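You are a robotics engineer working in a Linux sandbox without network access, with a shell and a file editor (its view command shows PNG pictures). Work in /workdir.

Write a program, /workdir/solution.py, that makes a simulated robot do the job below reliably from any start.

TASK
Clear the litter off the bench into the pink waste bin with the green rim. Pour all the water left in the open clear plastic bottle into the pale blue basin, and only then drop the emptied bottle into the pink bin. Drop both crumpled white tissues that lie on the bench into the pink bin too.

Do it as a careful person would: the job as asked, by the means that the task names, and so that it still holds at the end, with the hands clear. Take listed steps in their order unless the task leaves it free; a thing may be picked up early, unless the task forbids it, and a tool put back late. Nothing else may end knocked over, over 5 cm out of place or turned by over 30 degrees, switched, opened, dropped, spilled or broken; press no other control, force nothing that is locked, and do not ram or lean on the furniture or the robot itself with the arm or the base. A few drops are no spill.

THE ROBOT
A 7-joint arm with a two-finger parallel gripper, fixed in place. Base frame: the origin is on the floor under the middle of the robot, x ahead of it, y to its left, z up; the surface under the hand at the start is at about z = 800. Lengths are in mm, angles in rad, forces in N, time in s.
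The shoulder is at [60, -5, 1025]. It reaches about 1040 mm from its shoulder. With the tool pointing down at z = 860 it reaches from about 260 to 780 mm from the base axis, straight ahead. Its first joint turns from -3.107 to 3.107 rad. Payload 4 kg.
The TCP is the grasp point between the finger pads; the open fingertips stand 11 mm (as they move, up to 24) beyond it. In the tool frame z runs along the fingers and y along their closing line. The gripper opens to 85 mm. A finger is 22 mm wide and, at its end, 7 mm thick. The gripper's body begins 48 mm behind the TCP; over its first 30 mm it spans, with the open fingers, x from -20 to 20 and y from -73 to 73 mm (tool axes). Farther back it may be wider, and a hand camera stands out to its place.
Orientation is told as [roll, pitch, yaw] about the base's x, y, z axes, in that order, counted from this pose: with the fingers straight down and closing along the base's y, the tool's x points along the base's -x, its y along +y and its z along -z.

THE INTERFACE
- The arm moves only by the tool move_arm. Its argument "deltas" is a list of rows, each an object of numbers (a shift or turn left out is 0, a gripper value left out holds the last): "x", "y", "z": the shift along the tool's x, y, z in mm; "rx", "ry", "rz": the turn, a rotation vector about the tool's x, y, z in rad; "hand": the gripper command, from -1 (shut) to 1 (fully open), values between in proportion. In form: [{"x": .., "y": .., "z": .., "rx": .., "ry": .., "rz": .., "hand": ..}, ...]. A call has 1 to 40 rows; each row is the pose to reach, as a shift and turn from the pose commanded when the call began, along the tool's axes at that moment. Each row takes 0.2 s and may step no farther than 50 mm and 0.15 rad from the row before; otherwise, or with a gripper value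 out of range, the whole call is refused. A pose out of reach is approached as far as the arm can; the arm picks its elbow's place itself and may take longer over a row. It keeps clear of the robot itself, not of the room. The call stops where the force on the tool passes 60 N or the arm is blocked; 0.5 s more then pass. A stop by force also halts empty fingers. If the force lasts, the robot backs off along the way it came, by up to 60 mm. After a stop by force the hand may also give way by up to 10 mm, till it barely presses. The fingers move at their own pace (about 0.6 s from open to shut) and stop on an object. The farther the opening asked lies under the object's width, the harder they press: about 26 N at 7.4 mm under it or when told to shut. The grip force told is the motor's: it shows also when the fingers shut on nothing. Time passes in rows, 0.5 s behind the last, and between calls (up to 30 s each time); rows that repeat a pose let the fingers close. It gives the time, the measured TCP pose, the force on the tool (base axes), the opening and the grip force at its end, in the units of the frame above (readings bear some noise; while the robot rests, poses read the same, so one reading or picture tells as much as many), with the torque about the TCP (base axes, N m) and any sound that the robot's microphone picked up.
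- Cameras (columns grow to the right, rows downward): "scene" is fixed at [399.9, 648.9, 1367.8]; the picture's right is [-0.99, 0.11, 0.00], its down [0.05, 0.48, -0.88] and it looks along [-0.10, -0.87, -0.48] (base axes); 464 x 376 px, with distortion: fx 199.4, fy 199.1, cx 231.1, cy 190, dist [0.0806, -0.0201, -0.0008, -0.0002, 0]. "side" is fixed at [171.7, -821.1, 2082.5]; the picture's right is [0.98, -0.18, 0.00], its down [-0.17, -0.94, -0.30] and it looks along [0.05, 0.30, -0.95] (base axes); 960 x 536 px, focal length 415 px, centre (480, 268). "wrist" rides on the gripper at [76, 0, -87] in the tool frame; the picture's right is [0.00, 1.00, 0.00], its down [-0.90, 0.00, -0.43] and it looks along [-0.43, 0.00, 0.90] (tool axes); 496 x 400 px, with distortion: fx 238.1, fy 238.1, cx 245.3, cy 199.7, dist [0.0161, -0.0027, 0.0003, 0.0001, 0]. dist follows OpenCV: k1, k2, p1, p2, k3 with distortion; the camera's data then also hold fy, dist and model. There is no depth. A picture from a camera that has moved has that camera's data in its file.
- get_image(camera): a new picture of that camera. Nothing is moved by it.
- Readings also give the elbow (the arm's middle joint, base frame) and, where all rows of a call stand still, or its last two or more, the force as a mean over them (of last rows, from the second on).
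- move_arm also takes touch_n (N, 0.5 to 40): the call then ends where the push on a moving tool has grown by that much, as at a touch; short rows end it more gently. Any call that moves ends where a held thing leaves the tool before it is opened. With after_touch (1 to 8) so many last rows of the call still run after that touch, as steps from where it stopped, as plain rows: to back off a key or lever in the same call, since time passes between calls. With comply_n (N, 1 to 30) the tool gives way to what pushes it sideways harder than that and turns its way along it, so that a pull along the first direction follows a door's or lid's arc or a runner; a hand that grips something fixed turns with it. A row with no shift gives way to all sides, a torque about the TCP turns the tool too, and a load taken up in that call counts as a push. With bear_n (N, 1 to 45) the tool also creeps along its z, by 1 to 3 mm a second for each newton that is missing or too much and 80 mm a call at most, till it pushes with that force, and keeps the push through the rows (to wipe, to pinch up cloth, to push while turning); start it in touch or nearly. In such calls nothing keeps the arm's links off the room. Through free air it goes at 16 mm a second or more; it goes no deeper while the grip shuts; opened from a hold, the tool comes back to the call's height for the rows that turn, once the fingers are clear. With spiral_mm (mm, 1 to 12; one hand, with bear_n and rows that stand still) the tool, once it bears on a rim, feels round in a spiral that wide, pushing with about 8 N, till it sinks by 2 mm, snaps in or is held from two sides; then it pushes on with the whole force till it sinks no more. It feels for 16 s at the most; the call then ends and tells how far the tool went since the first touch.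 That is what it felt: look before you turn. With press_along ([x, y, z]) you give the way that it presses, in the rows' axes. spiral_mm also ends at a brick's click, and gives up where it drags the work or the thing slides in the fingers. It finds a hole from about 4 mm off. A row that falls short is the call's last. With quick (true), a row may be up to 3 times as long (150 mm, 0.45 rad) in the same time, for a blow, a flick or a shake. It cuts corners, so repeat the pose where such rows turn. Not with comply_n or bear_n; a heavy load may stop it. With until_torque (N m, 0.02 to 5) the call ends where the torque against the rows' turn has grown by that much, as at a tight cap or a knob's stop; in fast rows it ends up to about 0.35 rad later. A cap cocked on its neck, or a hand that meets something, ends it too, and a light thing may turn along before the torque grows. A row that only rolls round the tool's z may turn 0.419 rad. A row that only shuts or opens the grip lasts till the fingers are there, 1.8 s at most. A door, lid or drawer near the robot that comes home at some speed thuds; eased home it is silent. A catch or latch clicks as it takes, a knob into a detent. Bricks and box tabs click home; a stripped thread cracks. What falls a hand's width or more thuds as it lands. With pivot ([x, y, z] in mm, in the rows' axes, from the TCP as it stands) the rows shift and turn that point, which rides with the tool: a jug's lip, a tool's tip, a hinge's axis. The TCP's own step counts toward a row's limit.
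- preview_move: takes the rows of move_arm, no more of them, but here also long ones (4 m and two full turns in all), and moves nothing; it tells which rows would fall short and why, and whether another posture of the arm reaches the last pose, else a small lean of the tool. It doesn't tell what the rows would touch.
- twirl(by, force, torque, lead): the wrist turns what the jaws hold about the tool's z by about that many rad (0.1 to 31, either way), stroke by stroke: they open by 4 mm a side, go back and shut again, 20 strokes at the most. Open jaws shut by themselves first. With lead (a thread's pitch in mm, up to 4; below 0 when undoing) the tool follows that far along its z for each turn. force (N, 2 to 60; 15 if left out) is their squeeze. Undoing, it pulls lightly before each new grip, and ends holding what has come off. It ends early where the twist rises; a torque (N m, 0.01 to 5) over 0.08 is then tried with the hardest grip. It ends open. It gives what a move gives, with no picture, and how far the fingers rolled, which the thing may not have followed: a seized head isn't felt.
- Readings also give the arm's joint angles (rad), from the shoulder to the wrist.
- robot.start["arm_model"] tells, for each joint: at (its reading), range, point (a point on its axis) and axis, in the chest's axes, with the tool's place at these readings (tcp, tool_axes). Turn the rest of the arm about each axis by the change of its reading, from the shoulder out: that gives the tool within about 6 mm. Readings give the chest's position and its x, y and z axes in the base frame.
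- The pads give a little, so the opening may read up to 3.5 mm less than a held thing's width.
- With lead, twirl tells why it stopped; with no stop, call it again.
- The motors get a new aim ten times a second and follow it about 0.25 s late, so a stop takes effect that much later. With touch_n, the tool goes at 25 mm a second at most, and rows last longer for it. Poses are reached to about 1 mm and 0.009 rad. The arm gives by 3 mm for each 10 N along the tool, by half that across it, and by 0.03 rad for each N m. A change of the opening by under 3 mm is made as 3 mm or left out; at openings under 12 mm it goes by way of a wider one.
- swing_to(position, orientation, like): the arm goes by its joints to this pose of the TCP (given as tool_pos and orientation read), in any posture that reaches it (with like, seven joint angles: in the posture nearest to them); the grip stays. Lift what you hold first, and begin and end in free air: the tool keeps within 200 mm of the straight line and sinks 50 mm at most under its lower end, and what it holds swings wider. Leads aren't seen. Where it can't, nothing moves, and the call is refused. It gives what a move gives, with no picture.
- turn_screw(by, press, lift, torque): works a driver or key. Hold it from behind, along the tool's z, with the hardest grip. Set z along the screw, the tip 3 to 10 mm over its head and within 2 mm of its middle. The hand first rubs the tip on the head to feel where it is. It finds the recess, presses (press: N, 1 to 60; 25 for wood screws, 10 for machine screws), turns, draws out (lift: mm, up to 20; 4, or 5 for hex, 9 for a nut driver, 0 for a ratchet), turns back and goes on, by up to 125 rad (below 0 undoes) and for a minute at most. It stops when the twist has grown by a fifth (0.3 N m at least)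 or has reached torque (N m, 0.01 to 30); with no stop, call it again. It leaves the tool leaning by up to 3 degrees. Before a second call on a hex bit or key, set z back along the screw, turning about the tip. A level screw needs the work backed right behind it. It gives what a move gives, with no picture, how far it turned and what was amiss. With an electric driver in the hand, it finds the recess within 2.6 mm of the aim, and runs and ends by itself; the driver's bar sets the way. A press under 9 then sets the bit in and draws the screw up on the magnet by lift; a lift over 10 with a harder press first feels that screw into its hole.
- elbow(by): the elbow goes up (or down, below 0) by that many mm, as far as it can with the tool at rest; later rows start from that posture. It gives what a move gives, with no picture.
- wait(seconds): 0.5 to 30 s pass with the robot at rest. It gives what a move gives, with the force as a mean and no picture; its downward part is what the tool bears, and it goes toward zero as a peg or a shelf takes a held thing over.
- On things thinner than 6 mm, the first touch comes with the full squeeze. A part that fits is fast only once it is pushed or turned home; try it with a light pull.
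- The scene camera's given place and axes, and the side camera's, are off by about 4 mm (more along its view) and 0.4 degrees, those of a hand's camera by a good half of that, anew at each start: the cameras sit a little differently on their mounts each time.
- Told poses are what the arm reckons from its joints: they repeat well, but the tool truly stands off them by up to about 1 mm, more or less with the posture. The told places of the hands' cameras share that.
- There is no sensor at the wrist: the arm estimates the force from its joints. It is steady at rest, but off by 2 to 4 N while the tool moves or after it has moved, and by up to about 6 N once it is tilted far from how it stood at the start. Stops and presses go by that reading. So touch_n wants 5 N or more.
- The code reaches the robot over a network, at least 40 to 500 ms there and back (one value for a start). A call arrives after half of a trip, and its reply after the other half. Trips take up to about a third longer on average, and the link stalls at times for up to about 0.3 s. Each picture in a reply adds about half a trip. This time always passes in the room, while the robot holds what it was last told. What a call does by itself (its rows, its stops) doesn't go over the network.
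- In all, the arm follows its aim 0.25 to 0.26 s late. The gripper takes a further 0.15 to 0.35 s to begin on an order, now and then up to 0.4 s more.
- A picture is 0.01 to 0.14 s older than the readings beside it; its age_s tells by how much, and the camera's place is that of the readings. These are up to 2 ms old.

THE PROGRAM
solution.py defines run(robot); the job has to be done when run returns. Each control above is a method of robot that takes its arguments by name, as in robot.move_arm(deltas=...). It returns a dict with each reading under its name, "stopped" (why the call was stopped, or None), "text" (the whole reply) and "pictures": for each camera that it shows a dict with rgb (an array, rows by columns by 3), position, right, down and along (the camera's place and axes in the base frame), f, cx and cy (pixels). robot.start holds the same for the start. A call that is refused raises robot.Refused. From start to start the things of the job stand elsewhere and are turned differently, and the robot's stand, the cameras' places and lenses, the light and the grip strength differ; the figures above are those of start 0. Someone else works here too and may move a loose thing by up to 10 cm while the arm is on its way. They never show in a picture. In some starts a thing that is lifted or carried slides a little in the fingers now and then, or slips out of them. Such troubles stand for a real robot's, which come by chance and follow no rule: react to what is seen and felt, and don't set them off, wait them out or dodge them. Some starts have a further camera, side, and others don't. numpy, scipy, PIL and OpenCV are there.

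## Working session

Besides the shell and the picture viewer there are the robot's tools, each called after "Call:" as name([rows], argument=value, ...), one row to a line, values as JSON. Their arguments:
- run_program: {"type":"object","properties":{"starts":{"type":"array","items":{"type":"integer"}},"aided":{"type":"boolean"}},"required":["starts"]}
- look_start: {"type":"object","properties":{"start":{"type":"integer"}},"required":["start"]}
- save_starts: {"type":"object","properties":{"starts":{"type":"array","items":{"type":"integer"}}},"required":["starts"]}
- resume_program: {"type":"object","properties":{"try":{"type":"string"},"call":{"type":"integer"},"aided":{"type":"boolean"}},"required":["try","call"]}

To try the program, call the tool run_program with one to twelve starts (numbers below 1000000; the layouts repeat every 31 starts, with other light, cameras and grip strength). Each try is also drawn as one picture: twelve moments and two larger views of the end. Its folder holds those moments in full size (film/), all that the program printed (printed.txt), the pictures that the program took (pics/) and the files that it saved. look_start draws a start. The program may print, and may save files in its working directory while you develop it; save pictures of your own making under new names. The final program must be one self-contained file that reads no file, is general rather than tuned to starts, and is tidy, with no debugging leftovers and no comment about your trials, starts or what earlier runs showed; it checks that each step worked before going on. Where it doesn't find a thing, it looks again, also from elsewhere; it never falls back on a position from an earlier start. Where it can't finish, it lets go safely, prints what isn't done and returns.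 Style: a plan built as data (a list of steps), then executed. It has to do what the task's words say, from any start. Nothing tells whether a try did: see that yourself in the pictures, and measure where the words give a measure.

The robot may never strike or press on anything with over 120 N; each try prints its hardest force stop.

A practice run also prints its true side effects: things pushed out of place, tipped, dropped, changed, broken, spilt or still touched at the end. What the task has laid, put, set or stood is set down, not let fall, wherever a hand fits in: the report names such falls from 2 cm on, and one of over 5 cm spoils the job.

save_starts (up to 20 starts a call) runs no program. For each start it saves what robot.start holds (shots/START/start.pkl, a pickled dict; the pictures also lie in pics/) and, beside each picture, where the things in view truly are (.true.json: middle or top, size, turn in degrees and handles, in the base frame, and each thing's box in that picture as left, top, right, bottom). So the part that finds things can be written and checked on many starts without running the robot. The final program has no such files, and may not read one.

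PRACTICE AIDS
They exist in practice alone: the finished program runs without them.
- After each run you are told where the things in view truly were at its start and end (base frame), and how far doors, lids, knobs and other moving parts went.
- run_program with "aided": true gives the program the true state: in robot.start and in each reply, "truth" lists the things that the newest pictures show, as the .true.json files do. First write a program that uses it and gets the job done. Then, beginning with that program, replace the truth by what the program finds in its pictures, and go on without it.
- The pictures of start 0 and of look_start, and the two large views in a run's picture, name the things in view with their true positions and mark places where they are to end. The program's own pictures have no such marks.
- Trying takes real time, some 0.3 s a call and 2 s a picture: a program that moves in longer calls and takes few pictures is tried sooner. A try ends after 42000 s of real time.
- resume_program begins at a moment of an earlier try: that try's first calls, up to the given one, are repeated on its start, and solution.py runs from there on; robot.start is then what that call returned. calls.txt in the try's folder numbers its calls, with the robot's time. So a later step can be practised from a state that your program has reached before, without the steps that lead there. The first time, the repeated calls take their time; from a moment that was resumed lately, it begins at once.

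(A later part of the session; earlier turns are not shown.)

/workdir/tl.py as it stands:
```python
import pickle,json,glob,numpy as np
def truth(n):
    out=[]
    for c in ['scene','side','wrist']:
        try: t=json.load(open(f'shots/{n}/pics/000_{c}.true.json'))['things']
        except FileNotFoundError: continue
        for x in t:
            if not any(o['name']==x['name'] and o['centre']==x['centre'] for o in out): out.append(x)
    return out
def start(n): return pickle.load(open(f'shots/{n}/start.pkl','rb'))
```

```bash
cd /workdir; python3 -c "
from tl import *
for n in range(20,31):
    s=start(n)
    print(n,s['tool_pos'],s['joint angles'],[ (c,p['position'].round().tolist()) for c,p in s['pictures'].items() if c!='wrist'])
    print('    ',[(t['name'][-6:],t['centre'][:2]) for t in truth(n)])
print()
for n in range(31):
    T=truth(n); g=lambda k:[np.array(t['centre'][:2]) for t in T if k in t['name']]
    b,ba,bi=g('bottle')[0],g('basin')[0],g('bin')[0]; ti=g('tissue')
    N=np.linalg.norm
    print(n,'r_bottle %.0f r_basin %.0f r_bin %.0f'%(N(b-[60,0]),N(ba-[60,0]),N(bi-[60,0])),'b-basin %.0f b-bin %.0f basin-bin %.0f'%(N(b-ba),N(b-bi),N(ba-bi)),'b-t',[round(N(b-t)) for t in ti],'bin-t',[round(N(bi-t)) for t in ti],'basin-t',[round(N(ba-t)) for t in ti],'r_t',[round(N(t-[60,0])) for t in ti])
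"
python3 -c "
from tl import *
import cv2
ims=[]
for n in range(10,31):
    im=start(n)['pictures']['wrist']['rgb'][:,:,::-1].copy()
    im=cv2.resize(im,(330,266),interpolation=cv2.INTER_AREA)
    cv2.putText(im,str(n),(5,25),0,1,(0,0,255),2)
    ims.append(im)
ims+= [ims[0]*0]*3
cv2.imwrite(f'v/w.png',np.vstack([np.hstack(ims[i*6:i*6+6]) for i in range(4)]))
"
```

```text
20 [-46.5, -373.5, 1248.4] [-1.747, 0.237, 0.166, 0.93, -0.045, 1.977, -1.25] [('scene', [400.0, 499.0, 1368.0]), ('side', [201.0, -446.0, 2160.0])]
     [('bottle', [209.0, -370.0]), (' basin', [282.0, -694.0]), ('te bin', [570.0, -293.0]), ('tissue', [295.0, -214.0]), ('tissue', [-15.0, -517.0])]
21 [51.7, -372.6, 1248.7] [-1.438, 0.194, 0.227, 0.986, -0.047, 1.965, -1.499] [('scene', [51.0, -500.0, 1527.0]), ('side', [200.0, -537.0, 2114.0])]
     [('bottle', [105.0, -494.0]), (' basin', [264.0, -768.0]), ('te bin', [527.0, -414.0]), ('tissue', [295.0, -285.0]), ('tissue', [-15.0, -587.0])]
22 [354.6, -123.5, 1248.5] [0.035, 0.056, 0.485, 1.152, -0.028, 1.943, -2.7] [('scene', [400.0, 499.0, 1528.0]), ('side', [78.0, -425.0, 2171.0])]
     [('bottle', [196.0, -387.0]), (' basin', [182.0, -816.0]), ('te bin', [526.0, -355.0]), ('tissue', [260.0, -249.0]), ('tissue', [-51.0, -552.0])]
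23 [208.0, -313.5, 1248.7] [-0.801, 0.127, 0.417, 1.073, -0.056, 1.951, -1.946] [('scene', [51.0, -649.0, 1368.0]), ('side', [398.0, -173.0, 2157.0])]
     [('bottle', [331.0, -247.0]), (' basin', [663.0, -397.0]), ('te bin', [582.0, 71.0]), ('tissue', [310.0, 8.0]), ('tissue', [304.0, -426.0])]
24 [-33.4, -374.5, 1249.1] [-1.794, 0.232, 0.04, 0.932, -0.01, 1.977, -1.314] [('scene', [400.0, -649.0, 1527.0]), ('side', [72.0, -439.0, 2095.0])]
     [('bottle', [133.0, -511.0]), (' basin', [266.0, -730.0]), ('te bin', [553.0, -400.0]), ('tissue', [295.0, -284.0]), ('tissue', [-15.0, -587.0])]
25 [27.0, -375.3, 1248.7] [-1.506, 0.206, 0.225, 0.97, -0.051, 1.97, -1.431] [('scene', [400.0, 649.0, 1528.0]), ('side', [75.0, -374.0, 2151.0])]
     [('bottle', [113.0, -473.0]), (' basin', [194.0, -819.0]), ('te bin', [506.0, -368.0]), ('tissue', [260.0, -249.0]), ('tissue', [-51.0, -552.0])]
26 [326.1, -188.3, 1249.1] [-0.197, 0.072, 0.483, 1.134, -0.035, 1.943, -2.475] [('scene', [400.0, 499.0, 1368.0]), ('side', [215.0, -460.0, 2172.0])]
     [('bottle', [235.0, -347.0]), (' basin', [255.0, -745.0]), ('te bin', [613.0, -327.0]), ('tissue', [331.0, -249.0]), ('tissue', [20.0, -552.0])]
27 [170.5, -335.0, 1248.8] [-1.065, 0.143, 0.246, 1.049, -0.037, 1.955, -1.845] [('scene', [50.0, -500.0, 1527.0]), ('side', [358.0, -468.0, 2070.0])]
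     [('bottle', [151.0, -406.0]), (' basin', [105.0, -826.0]), ('te bin', [334.0, -518.0]), ('tissue', [225.0, -284.0]), ('tissue', [-86.0, -587.0])]
28 [285.0, -245.8, 1248.9] [-0.518, 0.091, 0.372, 1.11, -0.035, 1.946, -2.265] [('scene', [400.0, -500.0, 1527.0]), ('side', [333.0, 50.0, 2165.0])]
     [('bottle', [390.0, -66.0]), (' basin', [621.0, -365.0]), ('te bin', [524.0, 197.0]), ('tissue', [310.0, 58.0]), ('tissue', [305.0, -376.0])]
29 [330.5, -179.5, 1249.8] [-0.122, 0.07, 0.532, 1.136, -0.038, 1.944, -2.501] [('scene', [50.0, -650.0, 1527.0]), ('side', [65.0, -535.0, 2114.0])]
     [('bottle', [85.0, -402.0]), (' basin', [225.0, -710.0]), ('te bin', [508.0, -404.0]), ('tissue', [295.0, -214.0]), ('tissue', [-15.0, -517.0])]
30 [321.1, -195.7, 1249.2] [-0.316, 0.073, 0.379, 1.129, -0.03, 1.944, -2.457] [('scene', [51.0, -500.0, 1368.0]), ('side', [590.0, -482.0, 2142.0])]
     [('bottle', [437.0, -175.0]), (' basin', [646.0, -431.0]), ('te bin', [582.0, 142.0]), ('tissue', [310.0, 8.0]), ('tissue', [304.0, -426.0])]

0 r_bottle 406 r_basin 745 r_bin 598 b-basin 339 b-bin 434 basin-bin 535 b-t [253, 181] bin-t [286, 596] basin-t [529, 299] r_t [318, 522]
1 r_bottle 419 r_basin 780 r_bin 530 b-basin 362 b-bin 423 basin-bin 581 b-t [248, 187] bin-t [238, 591] basin-t [540, 294] r_t [319, 563]
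2 r_bottle 421 r_basin 867 r_bin 601 b-basin 455 b-bin 383 basin-bin 463 b-t [244, 198] bin-t [235, 513] basin-t [561, 375] r_t [369, 592]
3 r_bottle 492 r_basin 750 r_bin 542 b-basin 333 b-bin 254 basin-bin 558 b-t [217, 324] bin-t [233, 572] basin-t [540, 294] r_t [318, 522]
4 r_bottle 392 r_basin 761 r_bin 598 b-basin 374 b-bin 441 basin-bin 506 b-t [213, 221] bin-t [300, 623] basin-t [498, 330] r_t [319, 563]
5 r_bottle 424 r_basin 752 r_bin 564 b-basin 350 b-bin 414 basin-bin 428 b-t [290, 151] bin-t [246, 512] basin-t [503, 291] r_t [319, 563]
6 r_bottle 462 r_basin 789 r_bin 591 b-basin 342 b-bin 392 basin-bin 426 b-t [296, 138] bin-t [272, 508] basin-t [537, 324] r_t [319, 563]
7 r_bottle 565 r_basin 819 r_bin 599 b-basin 284 b-bin 231 basin-bin 460 b-t [256, 263] bin-t [231, 492] basin-t [540, 294] r_t [369, 592]
8 r_bottle 480 r_basin 802 r_bin 592 b-basin 387 b-bin 297 basin-bin 616 b-t [197, 342] bin-t [293, 638] basin-t [577, 357] r_t [318, 522]
9 r_bottle 356 r_basin 750 r_bin 584 b-basin 397 b-bin 394 basin-bin 439 b-t [256, 188] bin-t [267, 495] basin-t [540, 294] r_t [318, 522]
10 r_bottle 409 r_basin 769 r_bin 569 b-basin 374 b-bin 340 basin-bin 557 b-t [163, 281] bin-t [271, 604] basin-t [526, 293] r_t [319, 563]
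11 r_bottle 346 r_basin 735 r_bin 509 b-basin 414 b-bin 304 basin-bin 579 b-t [151, 312] bin-t [271, 607] basin-t [563, 343] r_t [250, 491]
12 r_bottle 421 r_basin 791 r_bin 617 b-basin 398 b-bin 328 basin-bin 559 b-t [157, 282] bin-t [259, 587] basin-t [540, 294] r_t [368, 553]
13 r_bottle 572 r_basin 777 r_bin 567 b-basin 300 b-bin 216 basin-bin 507 b-t [268, 369] bin-t [257, 563] basin-t [530, 307] r_t [319, 563]
14 r_bottle 400 r_basin 767 r_bin 584 b-basin 367 b-bin 397 basin-bin 501 b-t [204, 231] bin-t [281, 596] basin-t [509, 321] r_t [319, 563]
15 r_bottle 326 r_basin 738 r_bin 563 b-basin 412 b-bin 352 basin-bin 441 b-t [144, 298] bin-t [254, 562] basin-t [475, 314] r_t [319, 563]
16 r_bottle 347 r_basin 796 r_bin 585 b-basin 450 b-bin 387 basin-bin 496 b-t [153, 296] bin-t [276, 574] basin-t [517, 301] r_t [328, 605]
17 r_bottle 508 r_basin 780 r_bin 545 b-basin 293 b-bin 255 basin-bin 480 b-t [248, 256] bin-t [228, 509] basin-t [540, 294] r_t [319, 563]
18 r_bottle 376 r_basin 826 r_bin 586 b-basin 451 b-bin 389 basin-bin 516 b-t [208, 230] bin-t [272, 553] basin-t [576, 347] r_t [319, 563]
19 r_bottle 476 r_basin 780 r_bin 585 b-basin 305 b-bin 334 basin-bin 438 b-t [276, 170] bin-t [266, 494] basin-t [540, 294] r_t [319, 563]
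20 r_bottle 399 r_basin 729 r_bin 588 b-basin 332 b-bin 369 basin-bin 494 b-t [178, 268] bin-t [286, 626] basin-t [480, 346] r_t [318, 522]
21 r_bottle 496 r_basin 795 r_bin 624 b-basin 317 b-bin 430 basin-bin 441 b-t [282, 152] bin-t [265, 569] basin-t [484, 333] r_t [369, 592]
22 r_bottle 410 r_basin 825 r_bin 586 b-basin 429 b-bin 332 basin-bin 575 b-t [152, 297] bin-t [286, 610] basin-t [572, 352] r_t [319, 563]
23 r_bottle 367 r_basin 722 r_bin 527 b-basin 364 b-bin 405 basin-bin 475 b-t [256, 181] bin-t [279, 569] basin-t [537, 360] r_t [250, 491]
24 r_bottle 516 r_basin 759 r_bin 635 b-basin 256 b-bin 434 basin-bin 437 b-t [279, 166] bin-t [283, 598] basin-t [447, 315] r_t [369, 592]
25 r_bottle 476 r_basin 830 r_bin 578 b-basin 355 b-bin 407 basin-bin 548 b-t [268, 182] bin-t [273, 587] basin-t [574, 362] r_t [319, 563]
26 r_bottle 389 r_basin 770 r_bin 642 b-basin 399 b-bin 379 basin-bin 550 b-t [137, 297] bin-t [293, 634] basin-t [502, 304] r_t [368, 553]
27 r_bottle 416 r_basin 827 r_bin 586 b-basin 423 b-bin 215 basin-bin 384 b-t [143, 298] bin-t [258, 426] basin-t [555, 306] r_t [328, 605]
28 r_bottle 337 r_basin 669 r_bin 504 b-basin 378 b-bin 295 basin-bin 570 b-t [148, 321] bin-t [255, 613] basin-t [525, 316] r_t [257, 449]
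29 r_bottle 403 r_basin 729 r_bin 603 b-basin 338 b-bin 423 basin-bin 417 b-t [282, 152] bin-t [285, 535] basin-t [501, 308] r_t [318, 522]
30 r_bottle 416 r_basin 727 r_bin 541 b-basin 330 b-bin 349 basin-bin 577 b-t [223, 284] bin-t [303, 632] basin-t [553, 342] r_t [250, 491]
```

View /workdir/v/w.png

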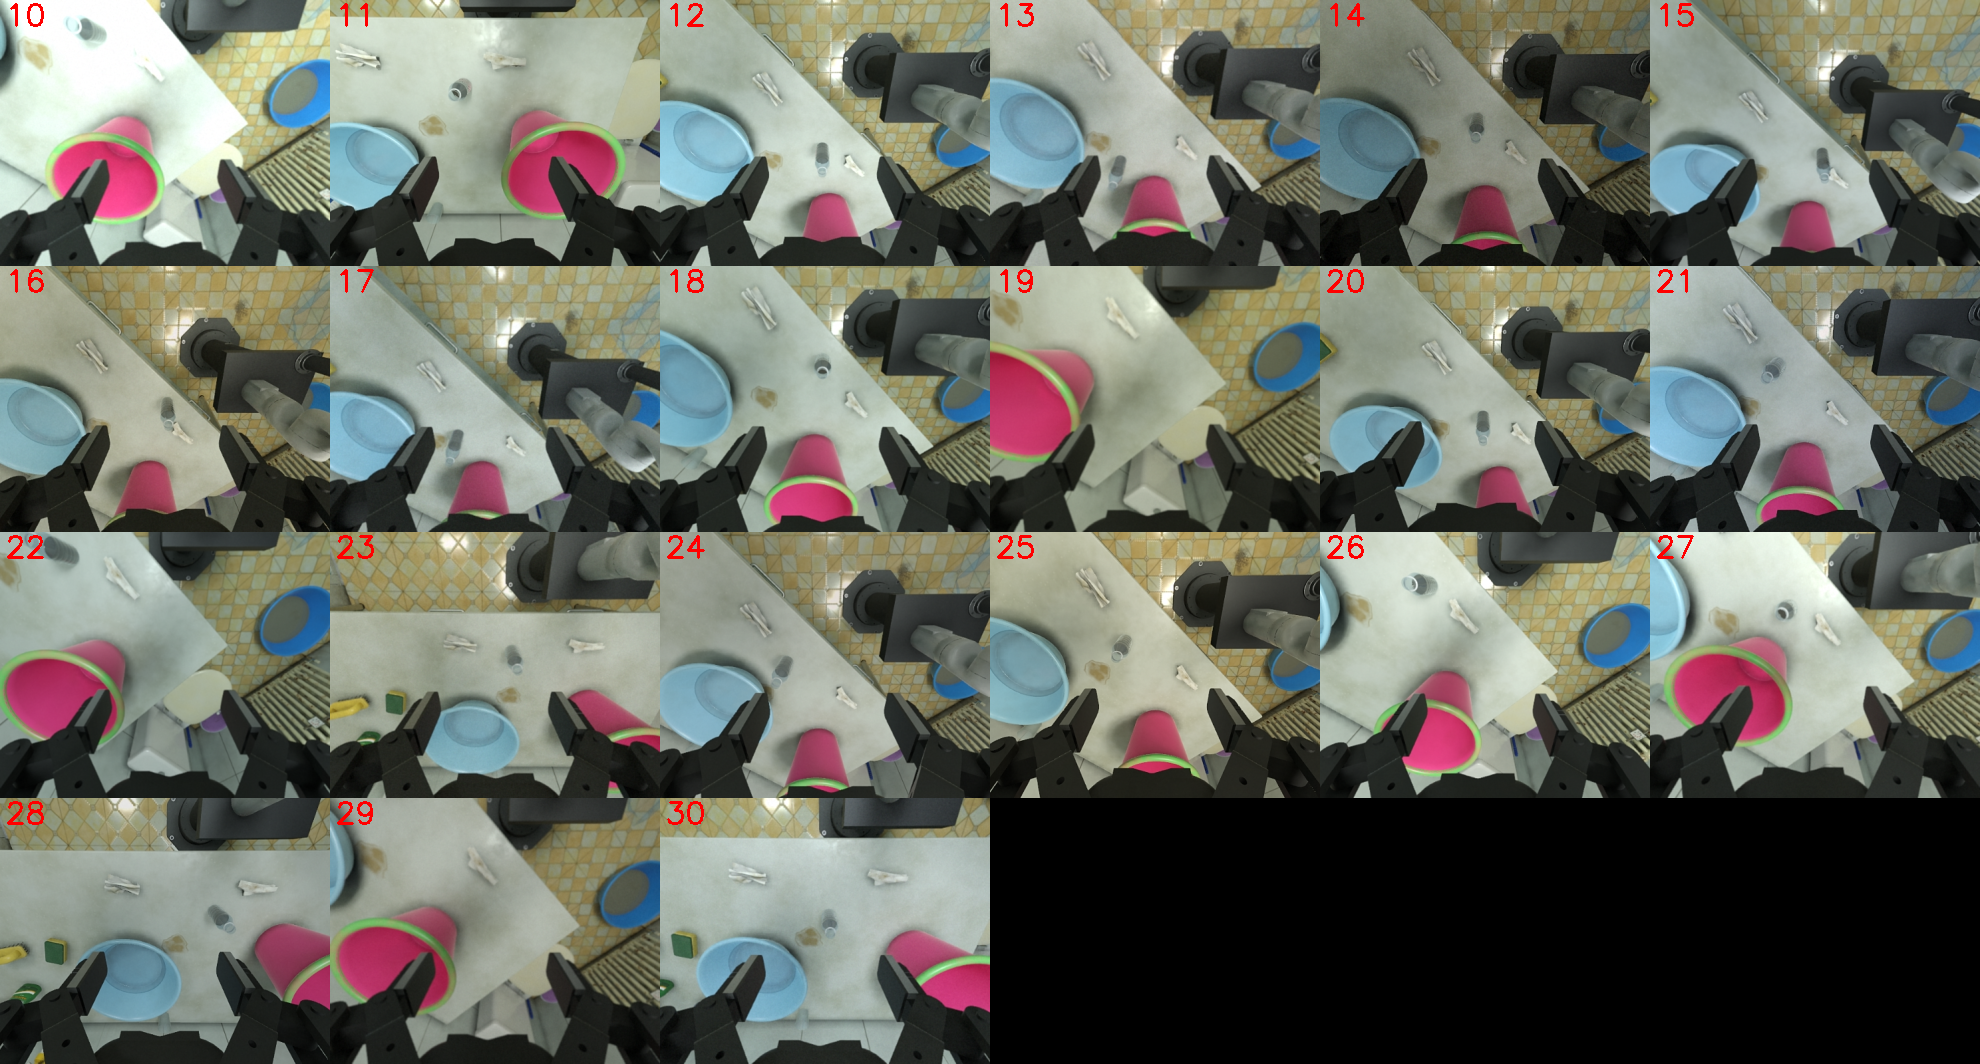

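```bash
cd /workdir; cat >> tl.py <<'E'
import cv2
def proj(c,P):
    P=np.asarray(P,float)-c['position']
    x=P@np.array(c['right']);y=P@np.array(c['down']);z=P@np.array(c['along'])
    x=x/z;y=y/z
    k1,k2,p1,p2,k3=c.get('dist',np.zeros(5))
    r2=x*x+y*y;k=1+k1*r2+k2*r2*r2+k3*r2**3
    xd=x*k+2*p1*x*y+p2*(r2+2*x*x);yd=y*k+p1*(r2+2*y*y)+2*p2*x*y
    return np.stack([c['f']*xd+c['cx'],c.get('fy',c['f'])*yd+c['cy']],-1)
E
python3 -c "
from tl import *
ims=[]
for n,cam,h in [(4,'scene',60),(0,'scene',50),(9,'scene',70),(2,'scene',90),(30,'scene',90),(23,'scene',90),(11,'side',130),(7,'side',160)]:
    s=start(n);c=s['pictures'][cam]
    p=proj(c,np.array(s['tool_pos'])+[0,0,110])
    im=cv2.getRectSubPix(c['rgb'][:,:,::-1].copy(),(2*h,2*h),tuple(p))
    im=cv2.resize(im,(450,450),interpolation=cv2.INTER_CUBIC)
    im=(255*(im/255.)**0.7).astype(np.uint8)
    ims.append(im)
cv2.imwrite('v/a.png',np.vstack([np.hstack(ims[:4]),np.hstack(ims[4:])]))
"
```

```text
(no output)
```

View /workdir/v/a.png

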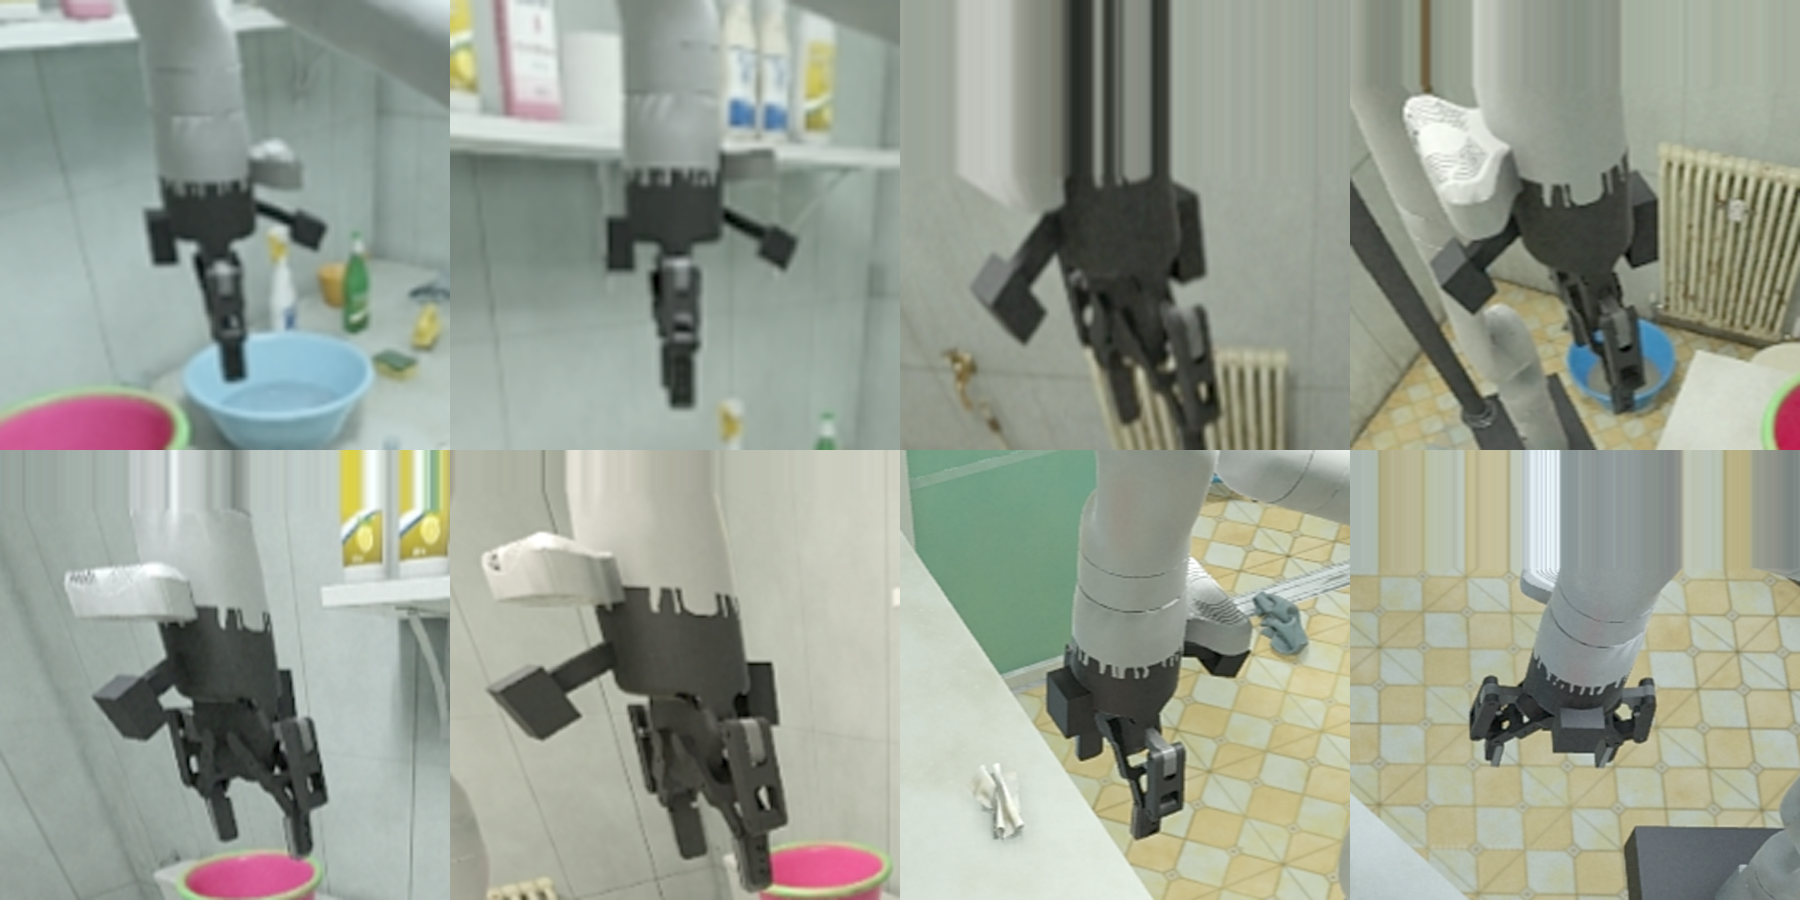

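```bash
cd /workdir; cat >> tl.py <<'E'
def ortho(c,z,x0,x1,y0,y1,res):
    X,Y=np.meshgrid(np.arange(x0,x1,res),np.arange(y1,y0,-res))
    uv=proj(c,np.stack([X,Y,X*0+z],-1)).astype(np.float32)
    return cv2.remap(c['rgb'][:,:,::-1].copy(),uv[...,0],uv[...,1],cv2.INTER_LINEAR)
def ray(c,uv):
    K=np.array([[c['f'],0,c['cx']],[0,c.get('fy',c['f']),c['cy']],[0,0,1]])
    p=cv2.undistortPoints(np.array(uv,float).reshape(-1,1,2),K,np.array(c.get('dist',np.zeros(5)),float)).reshape(-1,2)
    return p[:,:1]*c['right']+p[:,1:]*c['down']+c['along']
E
python3 -c "
from tl import *
ims=[]
for n,cam in [(23,'side'),(28,'side'),(30,'side')]:
    c=start(n)['pictures'][cam]
    im=ortho(c,800,-300,1200,-1400,600,2.5)
    for x in range(-300,1200,100):
        cv2.line(im,(int((x+300)/2.5),0),(int((x+300)/2.5),800),(0,0,255) if x%500==0 else (90,90,90),1)
    for y in range(-1400,600,100):
        cv2.line(im,(0,int((600-y)/2.5)),(600,int((600-y)/2.5)),(0,0,255) if y%500==0 else (90,90,90),1)
    ims.append(im)
cv2.imwrite('v/a.png',np.hstack(ims))
"
```

```text
(no output)
```

View /workdir/v/a.png

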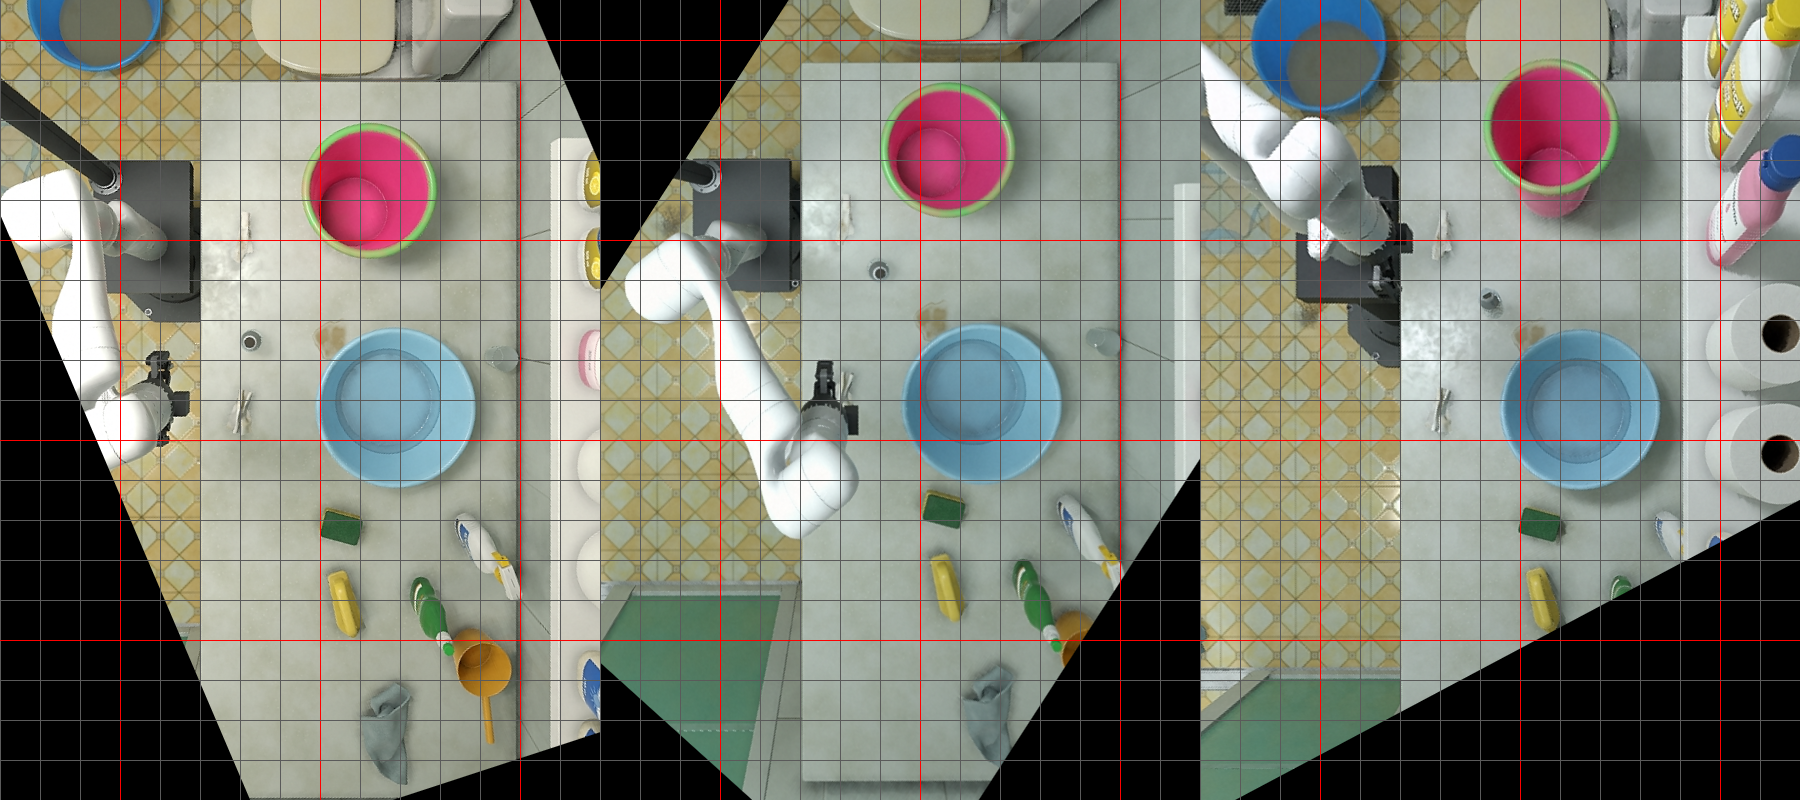

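```bash
cd /workdir; cat > kin.py <<'E'
import numpy as np
from scipy.spatial.transform import Rotation as Rot
UP=np.array([0,0,1.])
DOWN_POSE=np.diag([-1.,1,-1])
def rotv(v): 
    v=np.asarray(v,float);a=np.linalg.norm(v)
    if a<1e-12: return np.eye(3)
    x,y,z=v/a;K=np.array([[0,-z,y],[z,0,-x],[-y,x,0]])
    return np.eye(3)+np.sin(a)*K+(1-np.cos(a))*K@K
def logr(R): return Rot.from_matrix(R).as_rotvec()
def aim(az,dip,roll=0.):
    """tool z at azimuth az, dip below level; camera side up at roll 0"""
    z=np.array([np.cos(az)*np.cos(dip),np.sin(az)*np.cos(dip),-np.sin(dip)])
    x=np.array([np.cos(az)*np.sin(dip),np.sin(az)*np.sin(dip),np.cos(dip)])
    return np.column_stack([x,np.cross(z,x),z])@rotv([0,0,roll])
class Kin:
    def __init__(s,start):
        m=start['arm_model'];C=np.array(start['chest axes']).T;c=np.array(start['chest position'])
        s.at=np.array(m['at']);s.lim=np.array(m['range'])
        s.pt=np.array(m['point'])@C.T+c;s.ax=np.array(m['axis'])@C.T
        s.ax/=np.linalg.norm(s.ax,axis=1)[:,None]
        s.tcp=C@m['tcp']+c;s.R=C@np.array(m['tool_axes']).T
    def fk(s,q):
        R=np.eye(3);t=np.zeros(3);P=[];A=[]
        for i in range(7):
            P.append(R@s.pt[i]+t);A.append(R@s.ax[i])
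            r=rotv(s.ax[i]*(q[i]-s.at[i]))
            t=t+R@(s.pt[i]-r@s.pt[i]);R=R@r
        return R@s.tcp+t,R@s.R,np.array(P),np.array(A)
    def ik(s,p,R,q,n=60):
        q=np.array(q,float)
        for _ in range(n):
            p0,R0,P,A=s.fk(q)
            e=np.r_[(p-p0)/300,logr(R@R0.T)]
            if np.abs(e).max()<1e-3: return q,True
            J=np.vstack([np.cross(A,p0-P).T/300,A.T])
            dq=J.T@np.linalg.solve(J@J.T+1e-3*np.eye(6),e)
            q=np.clip(q+dq*min(1,0.3/np.abs(dq).max()),s.lim[:,0],s.lim[:,1])
        return q,False
    def seed(s,p,R):
        """elbow-up posture, ignoring small offsets"""
        S=s.pt[1];L1=np.linalg.norm(s.pt[3]-S);L2=np.linalg.norm(s.pt[5]-s.pt[3]);L3=np.linalg.norm(s.tcp-s.pt[5])
        W=p-L3*R[:,2];d=W-[s.pt[0][0],s.pt[0][1],S[2]];D=np.linalg.norm(d)
        c4=(D*D-L1*L1-L2*L2)/(2*L1*L2)
        if abs(c4)>1: return None
        q4=np.arccos(c4);q1=np.arctan2(d[1],d[0])
        q2=np.arctan2(np.hypot(d[0],d[1]),d[2])-np.arctan2(L2*np.sin(q4),L1+L2*c4)
        f=rotv([0,0,q1])@rotv([0,q2+q4,0])
        M=f.T@R
        q6=np.arccos(np.clip(M[2,2],-1,1));a=np.arctan2(M[1,2],M[0,2]);b=np.arctan2(M[2,1],-M[2,0])
        return q1,q2,q4,q6,a,b
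E
python3 -c "
from tl import *;from kin import *
np.set_printoptions(precision=3,suppress=True)
s=start(0);K=Kin(s)
p,R,P,A=K.fk(np.zeros(7));print(p,R,P,A)
for n in (1,6,11):
    t=start(n);print(K.fk(t['joint angles'])[0],t['tool_pos'],t['joint angles'],np.array(K.seed(np.array(t['tool_pos']),DOWN_POSE)))
"
```

```text
[  60.167    1.257 2069.506] [[-1.  0.  0.]
 [-0. -1. -0.]
 [ 0. -0.  1.]] [[  60.       0.012  896.5  ]
 [  59.994   -5.389 1024.9  ]
 [  60.038  -11.757 1235.332]
 [  60.043   -5.395 1445.69 ]
 [  60.109    0.985 1654.046]
 [  60.155    1.232 1760.006]
 [  60.131    1.334 1927.406]] [[ 0.  0.  1.]
 [-0.  1.  0.]
 [-0. -0. -1.]
 [-0.  1. -0.]
 [-0. -0. -1.]
 [-0.  1.  0.]
 [-0.  0. -1.]]
[   8.621 -375.595 1249.34 ] [8.9, -375.9, 1249.4] [-1.552, 0.211, 0.232, 0.962, -0.052, 1.972, -1.386] [-1.706  0.216  0.953  1.973  0.    -1.706]
[-116.847 -357.795 1248.537] [-116.6, -357.4, 1248.6] [-1.951, 0.267, 0.134, 0.887, -0.038, 1.99, -1.077] [-2.03   0.268  0.886  1.988  0.    -2.03 ]
[ 374.335  -29.122 1249.834] [374.4, -29.3, 1249.8] [1.126, 0.099, 1.426, 1.173, -0.108, 1.953, -2.883] [-0.093  0.054  1.145  1.943  0.    -0.093]
```

```bash
cd /workdir; cat >> kin.py <<'E'
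    def posture(s,p,R):
        r=s.seed(p,R)
        if r is None: return None
        q1,q2,q4,q6,a,b=r
        return np.array([q1,q2,0,q4,-a,q6,(-b)%(2*np.pi)-np.pi])
HAND=np.array([[0,48,0,14],[0,-48,0,14],[0,56,-32,18],[0,-56,-32,18],[0,57,-65,20],[0,-57,-65,20],[0,0,-75,30],[0,0,-115,46],[0,0,-160,47],[0,0,-210,47],[0,0,-260,48],[0,0,-310,56],[85,0,-100,28],[58,25,-162,27],[58,-25,-162,27],[-46,0,-103,26]],float)
def spheres(K,q):
    p,R,P,A=K.fk(q)
    h=np.c_[HAND[:,:3]@R.T+p,HAND[:,3]]
    f=[np.r_[P[5]+(P[3]-P[5])*t,55] for t in (.2,.4,.6,.8,1)]
    return np.vstack([h,f])
def cone_gap(S,c,r0,r1,h):
    r=np.hypot(S[:,0]-c[0],S[:,1]-c[1]);z=S[:,2]-800
    t=np.clip(((r-r0)*(r1-r0)+z*h)/((r1-r0)**2+h*h),0,1)
    d=np.hypot(r-r0-t*(r1-r0),z-t*h)
    wall=r0+(r1-r0)*np.clip(z/h,0,1)
    d=np.where(r<wall,z-h,d)
    return (d-S[:,3]).min()
E
cat > ev1.py <<'E'
from tl import *;from kin import *
np.set_printoptions(precision=2,suppress=True,linewidth=200)
for n in range(31):
    K=Kin(start(n));T=truth(n); g=lambda k:[np.array(t['centre'][:2]) for t in T if k in t['name']]
    b,ba,bi=g('bottle')[0],g('basin')[0],g('bin')[0]
    rad=np.arctan2(b[1],b[0]-60);out=[]
    for dip in (10,20,30):
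        ok=[]
        for da in range(-120,121,10):
            R=aim(rad+np.radians(da),np.radians(dip));m=1e9
            for back,up in ((0,0),(80,0),(80,120),(0,150)):
                p=np.r_[b,880]-back*R[:,2]+UP*up
                q=K.posture(p,R)
                if q is None: m=-999;break
                S=spheres(K,q)
                lim=np.minimum(q-K.lim[:,0],K.lim[:,1]-q).min()
                col=(np.hypot(np.hypot(S[:,0]-60,S[:,1]),np.maximum(S[:,2]-1040,0))-S[:,3]-55)[:17].min()
                m=min(m,lim*200,cone_gap(S,bi,90,143,258),cone_gap(S,ba,125,186,131),col)
            if m>20: ok.append(da)
        out.append(ok)
    print(n,round(np.hypot(b[0]-60,b[1])),*[ ','.join(map(str,o))+' |' for o in out])
E
python3 ev1.py
```

```text
0 406 80 | 70,80,90 | -60,60,70,80,90,100 |
1 419 70,80 | 70,80,90 | 60,70,80,90,100 |
2 421 70,80 | 70,80,90 | -60,60,70,80,90,100 |
3 492 60,70 | 50,60,70 | 40,50,60,70 |
4 392 80 | 70,80,90 | -60,60,70,80,90,100 |
5 424 70,80 | 70,80,90 | -50,50,60,70,80,90,100 |
6 462 70,80 | 60,70,80,90 | -50,50,60,70,80,90 |
7 565 50,60,70 | 40,50,60,70 | 30,40,50,60 |
8 480 60,70,80 | 60,70,80,90 | 50,60,70,80,90 |
9 356 90 | 80,90 | 70,80,90,100 |
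10 409 80 | 70,80,90 | 60,70,80,90,100 |
11 346 90 | 80,90 | 70,80,90,100 |
12 421 -70,70,80 | -70,70,80,90 | -60,60,70,80,90,100 |
13 572 50 | 40,50 | 40,50 |
14 400 80 | 70,80,90 | -60,60,70,80,90,100 |
15 326 90 | 80,90 | -70,70,80,90,100 |
16 347 90 | 80,90 | -70,70,80,90,100 |
17 508 60,70,80 | 50,60,70,80 | 40,50,60,70 |
18 376 80,90 | 70,80,90 | -60,60,70,80,90,100 |
19 476 70,80 | 60,70,80,90 | -50,50,60,70,80,90 |
20 399 80 | 70,80,90 | -60,60,70,80,90,100 |
21 496 60,70,80 | -50,50,60,70,80,90 | -50,-40,40,50,60,70,80,90 |
22 410 80 | 70,80,90 | -60,60,70,80,90,100 |
23 367 80,90 | 80,90 | 60,70,80,90,100 |
24 516 60,70,80 | -50,50,60,70,80,90 | -50,-40,40,50,60,70,80,90 |
25 476 70,80 | 60,70,80,90 | 50,60,70,80,90 |
26 389 80,90 | -80,-70,70,80,90 | -70,-60,60,70,80,90,100 |
27 416 80 | 70,80,90 | 60,70,80,90,100 |
28 337 90 | 80,90 | 70,80,90,100 |
29 403 80 | 70,80,90 | -60,60,70,80,90,100 |
30 416 80 | 70,80,90 | 60,70,80,90,100 |
```

```bash
cd /workdir; cat > exp1.py <<'E'
np.set_printoptions(precision=2,suppress=True,linewidth=200)
class Arm:
    def __init__(s,robot):
        s.r=robot;s.K=Kin(robot.start);s.take(robot.start);s.truth=robot.start.get('truth')
    def take(s,o,tag=''):
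        s.o=o
        if 'tool_pos' in o:
            s.p=np.array(o['tool_pos']);s.R=Rot.from_euler('xyz',o['orientation']).as_matrix()@DOWN_POSE;s.q=np.array(o['joint angles'])
        if o.get('truth'): s.truth=o['truth']
        if tag:
            g=s.K.posture(s.p,s.R)
            print(tag,'t',o.get('time'),s.p,'q',s.q,'guess',g,'w',o.get('gripper_width'),o.get('finger_force'),'F',o.get('force'),o.get('ft_torque'),o.get('stopped'),list(o.get('pictures',{})))
        return o
    def go(s,poses,hand=None,mm=40,rad=.12,tag='go',hold=0,**kw):
        path=[];p,R=s.p,s.R
        for p1,R1 in poses:
            w=logr(R.T@R1);n=int(max(np.linalg.norm(p1-p)/mm,np.linalg.norm(w)/rad))+1
            path+=[(p+(p1-p)*k/n,R@rotv(w*k/n)) for k in range(1,n+1)];p,R=p1,R1
        path+=[path[-1]]*hold
        while path:
            rows=[]
            for p,R in path[:40]:
                d=dict(zip(('x','y','z','rx','ry','rz'),map(float,np.r_[s.R.T@(p-s.p),logr(s.R.T@R)])))
                if hand is not None:d['hand']=hand
                rows.append(d)
            path=path[40:]
            s.take(s.r.move_arm(deltas=rows,**kw),tag)
        return s.o
    def joints(s,q1,**kw):
        n=int(np.abs(q1-s.q).max()/.1)+1
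        return s.go([s.K.fk(s.q+(q1-s.q)*k/n)[:2] for k in range(1,n+1)],**kw)
    def pic(s,c):
        o=s.r.get_image(camera=c);s.take(o);return o
def run(robot):
    a=Arm(robot);K=a.K;T=a.truth
    g=lambda k:[np.array(t['centre'][:2]) for t in T if k in t['name']]
    b,ba,bi=g('bottle')[0],g('basin')[0],g('bin')[0];tis=[t for t in T if 'tissue' in t['name']]
    rad=np.arctan2(b[1],b[0]-60)
    pol=lambda az,r,z:np.array([60+r*np.cos(az),r*np.sin(az),z])
    for az in (rad+.5,rad-.3):
        a.joints(K.posture(pol(az,450,1200),aim(az,np.radians(60))),tag='survey');print(a.o['text'])
        a.pic('wrist')
    R=aim(rad+np.radians(75),np.radians(20));G=np.r_[b,875.]
    pre=G-80*R[:,2]
    a.joints(K.posture(pre+UP*200,R),tag='above');a.pic('wrist')
    a.go([(pre,R)],tag='pre');a.pic('wrist')
    a.go([(G,R)],mm=20,tag='in');a.pic('wrist')
    a.go([(G,R)],hand=45/42.5-1,hold=3,tag='grip');print(a.o['text']);a.pic('wrist');a.pic('side')
    a.go([(G+UP*180,R)],mm=20,tag='lift');print(a.o['text']);a.pic('wrist');print(a.truth)
    az=np.arctan2(ba[1],ba[0]-60);R1=aim(az+.3,np.radians(20));P=np.r_[ba,1055.]
    W0=a.p-310*a.R[:,2];W1=P-310*R1[:,2];poses=[]
    for t in np.linspace(0,1,12)[1:]:
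        Rt=R@rotv(logr(R.T@R1)*t);poses.append((W0+(W1-W0)*t+310*Rt[:,2],Rt))
    a.go(poses,mm=30,tag='carry');a.pic('wrist');a.pic('side')
    for roll in (50,70,90,110,130,150,170):
        Rr=aim(az+.3,np.radians(20-10*roll/170),np.radians(roll))
        a.go([(np.r_[ba,1055.-40*min(1,roll/90)],Rr)],rad=.08,tag='roll%d'%roll);print(a.o['text'].split('\n')[11:]);a.pic('wrist');a.pic('scene');print([t for t in a.truth if 'bottle' in t['name']])
    a.take(robot.wait(seconds=3),'wait');a.pic('wrist')
    a.go([(np.r_[ba,1040.],aim(az+.3,np.radians(15),1.5)),(P,R1)],tag='back');a.pic('wrist')
    az=np.arctan2(bi[1],bi[0]-60)
    a.go([(P+UP*130,R1)],tag='up')
    Rb=aim(az+.3,np.radians(55))
    a.joints(K.posture(np.r_[bi,1170.],Rb),tag='overbin');a.pic('wrist')
    a.go([(np.r_[bi,1060.],Rb)],tag='inbin');a.go([(a.p,a.R)],hand=1,hold=4,tag='open');print(a.o['text']);a.pic('wrist')
    a.go([(np.r_[bi,1170.],Rb)],tag='outbin');a.pic('wrist')
    for t in tis:
        c=np.array(t['centre'][:2]);C=np.array(t['corners'])[:,:2];d=np.linalg.svd(C-C.mean(0))[2][0]
        az=np.arctan2(c[1],c[0]-60);ang=np.arctan2(d[1],d[0]);ang=az+(ang-az+np.pi/2)%np.pi-np.pi/2
        Rt=aim(ang,np.pi/2)
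        a.joints(K.posture(np.r_[c,1150.],Rt),tag='overt');a.pic('wrist')
        a.go([(np.r_[c,920.],Rt)],tag='lowt');a.pic('wrist')
        a.go([(np.r_[c,827.],Rt)],mm=20,tag='att');a.pic('wrist')
        a.go([(np.r_[c,827.],Rt)],hand=-1,hold=4,tag='gript');a.pic('wrist')
        a.go([(np.r_[c,1170.],Rt)],tag='liftt');a.pic('wrist')
        az=np.arctan2(bi[1],bi[0]-60);Rb=aim(az,np.radians(75),a.q[6]*-1)
        a.joints(K.posture(np.r_[bi,1170.],Rb),tag='overbin');a.pic('wrist')
        a.go([(np.r_[bi,1020.],Rb)],tag='inbin');a.go([(a.p,a.R)],hand=1,hold=4,tag='open');print(a.o['text'].split('\n')[11:]);a.pic('wrist')
        a.go([(np.r_[bi,1170.],Rb)],tag='outbin');a.pic('wrist')
E
cat kin.py exp1.py > solution.py
```

```text
(no output)
```

Call:
run_program(starts=[0], aided=true)

```text
start 0: the program ran to its end; ended at 125 s after 86 calls; force stops 0; side effects: none; picture: runs/003_start0/film.png
truly, at the start (base frame, mm): empty water bottle middle [124.0, -401.0, 879.0], turned -35.0 degrees; pale blue basin middle [192.0, -733.0, 866.0], turned 128.0 degrees; pink waste bin middle [553.0, -338.0, 929.0], turned 136.0 degrees; crumpled tissue middle [295.0, -214.0, 812.0], its own corners [[288.0, -236.0, 805.0], [236.0, -245.0, 823.0], [335.0, -167.0, 819.0], [343.0, -175.0, 800.0]], 26% lying open; crumpled tissue middle [-15.0, -517.0, 812.0], its own corners [[37.0, -501.0, 808.0], [13.0, -477.0, 816.0], [-72.0, -518.0, 816.0], [-36.0, -572.0, 800.0]], 35% lying open
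truly, at the end (base frame, mm): empty water bottle middle [559.0, -333.0, 829.0], turned -107.0 degrees; pale blue basin middle [192.0, -733.0, 866.0], turned 128.0 degrees; pink waste bin middle [554.0, -338.0, 929.0], turned 136.0 degrees; crumpled tissue middle [562.0, -380.0, 818.0], its own corners [[546.0, -377.0, 830.0], [501.0, -399.0, 815.0], [619.0, -393.0, 813.0], [617.0, -363.0, 821.0]], 22% lying open; crumpled tissue middle [584.0, -296.0, 812.0], its own corners [[540.0, -267.0, 805.0], [557.0, -261.0, 824.0], [615.0, -308.0, 843.0], [611.0, -345.0, 804.0]], 24% lying open
truly, parts that move: green bench drawer slides from 0 (shut) to 330 (open) mm: 0 at the start, 0 to 0 on the way, 0 at the end; blue bench drawer slides from 0 (shut) to 330 (open) mm: 0 at the start, 0 to 0 on the way, 0 at the end; spray bottle trigger turns from 0 (shut) to 20 (open) degrees: -0 at the start, -0 to -0 on the way, -0 at the end
open t 90.4 [ 552.3 -338.6 1020.6] q [-0.6   0.53  0.01  1.26 -0.01  1.09  1.38] guess [-0.6   0.53  0.    1.27 -0.    1.09  1.38] w 84.7 0.0 F [0.9, 0.1, -0.1] [0.29, 0.14, -0.02] None []
['chest position: [-0.0, 0.0, 1024.9]', 'chest axes: [[1.0, 0.0, 0.0], [0.0, 1.0, 0.0], [0.0, 0.0, 1.0]]']
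outbin t 92.1 [ 552.9 -337.4 1169.6] q [-0.6   0.53  0.01  0.77 -0.01  1.58  1.39] guess [-0.6   0.53  0.    0.77 -0.    1.57  1.38] w 84.7 0.1 F [0.6, 0.7, -0.4] [-0.1, 0.11, 0.09] None []
overt t 101.0 [  38.7 -529.4 1151.9] q [-1.35  0.56  0.63  0.81 -0.34  1.82 -0.41] guess [-1.61  0.54  0.    0.79 -0.    1.78 -0.61] w 84.7 0.0 F [1.9, -0.7, 0.0] [0.28, 0.25, 0.0] None []
overt t 102.5 [ -14.1 -517.1 1148.8] q [-1.42  0.57  0.69  0.82 -0.37  1.84 -0.59] guess [-1.71  0.54  0.    0.8  -0.    1.8  -0.81] w 84.7 0.1 F [1.2, 0.0, -0.1] [0.43, 0.06, 0.14] None []
lowt t 104.6 [ -15.4 -516.   920. ] q [-1.33  0.67  0.67  1.44 -0.42  1.18 -0.47] guess [-1.71  0.61  0.    1.42  0.01  1.11 -0.81] w 84.7 0.0 F [0.1, -0.4, 0.1] [0.38, -0.06, 0.25] None []
att t 106.5 [ -15.8 -516.4  827.5] q [-1.37  0.79  0.6   1.55 -0.52  0.96 -0.39] guess [-1.72  0.73  0.    1.54 -0.    0.87 -0.8 ] w 84.7 0.2 F [-0.1, 0.1, -0.5] [0.2, -0.1, 0.02] None []
gript t 109.1 [ -13.5 -517.7  827.2] q [-1.36  0.79  0.6   1.55 -0.51  0.96 -0.39] guess [-1.71  0.73  0.    1.54  0.01  0.87 -0.81] w 2.0 25.9 F [0.0, 0.4, -0.9] [0.24, -0.09, -0.04] None []
liftt t 112.5 [ -16.6 -518.9 1169.4] q [-1.47  0.6   0.7   0.7  -0.4   1.94 -0.6 ] guess [-1.72  0.57  0.    0.68 -0.    1.9  -0.81] w 2.0 25.7 F [-0.1, 0.6, 0.0] [0.21, -0.05, 0.12] None []
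overbin t 117.8 [ 554.5 -339.8 1169.9] q [-0.43  0.55  0.41  0.78 -0.26  1.59 -0.48] guess [-0.6   0.54  0.    0.76 -0.    1.58 -0.6 ] w 2.0 25.8 F [-0.2, 0.8, -1.5] [0.1, -0.09, 0.07] None []
inbin t 119.5 [ 552.3 -337.7 1020.3] q [-0.37  0.53  0.39  1.29 -0.24  1.1  -0.43] guess [-0.6   0.52  0.    1.28  0.01  1.08 -0.61] w 2.0 26.1 F [0.7, 0.9, 0.4] [0.08, 0.04, -0.08] None []
open t 123.2 [ 552.9 -337.7 1020.7] q [-0.37  0.54  0.39  1.28 -0.24  1.1  -0.43] guess [-0.6   0.52  0.    1.27  0.01  1.08 -0.61] w 85.3 0.1 F [0.4, 1.0, -0.3] [-0.01, 0.02, -0.06] None []
['chest position: [-0.0, 0.0, 1024.9]', 'chest axes: [[1.0, 0.0, 0.0], [0.0, 1.0, 0.0], [0.0, 0.0, 1.0]]']
outbin t 124.8 [ 553.  -337.7 1169.3] q [-0.43  0.54  0.41  0.79 -0.24  1.58 -0.49] guess [-0.6   0.53  0.    0.78  0.01  1.57 -0.61] w 85.3 0.0 F [-0.6, 0.6, -2.0] [0.05, -0.17, 0.09] None []
```

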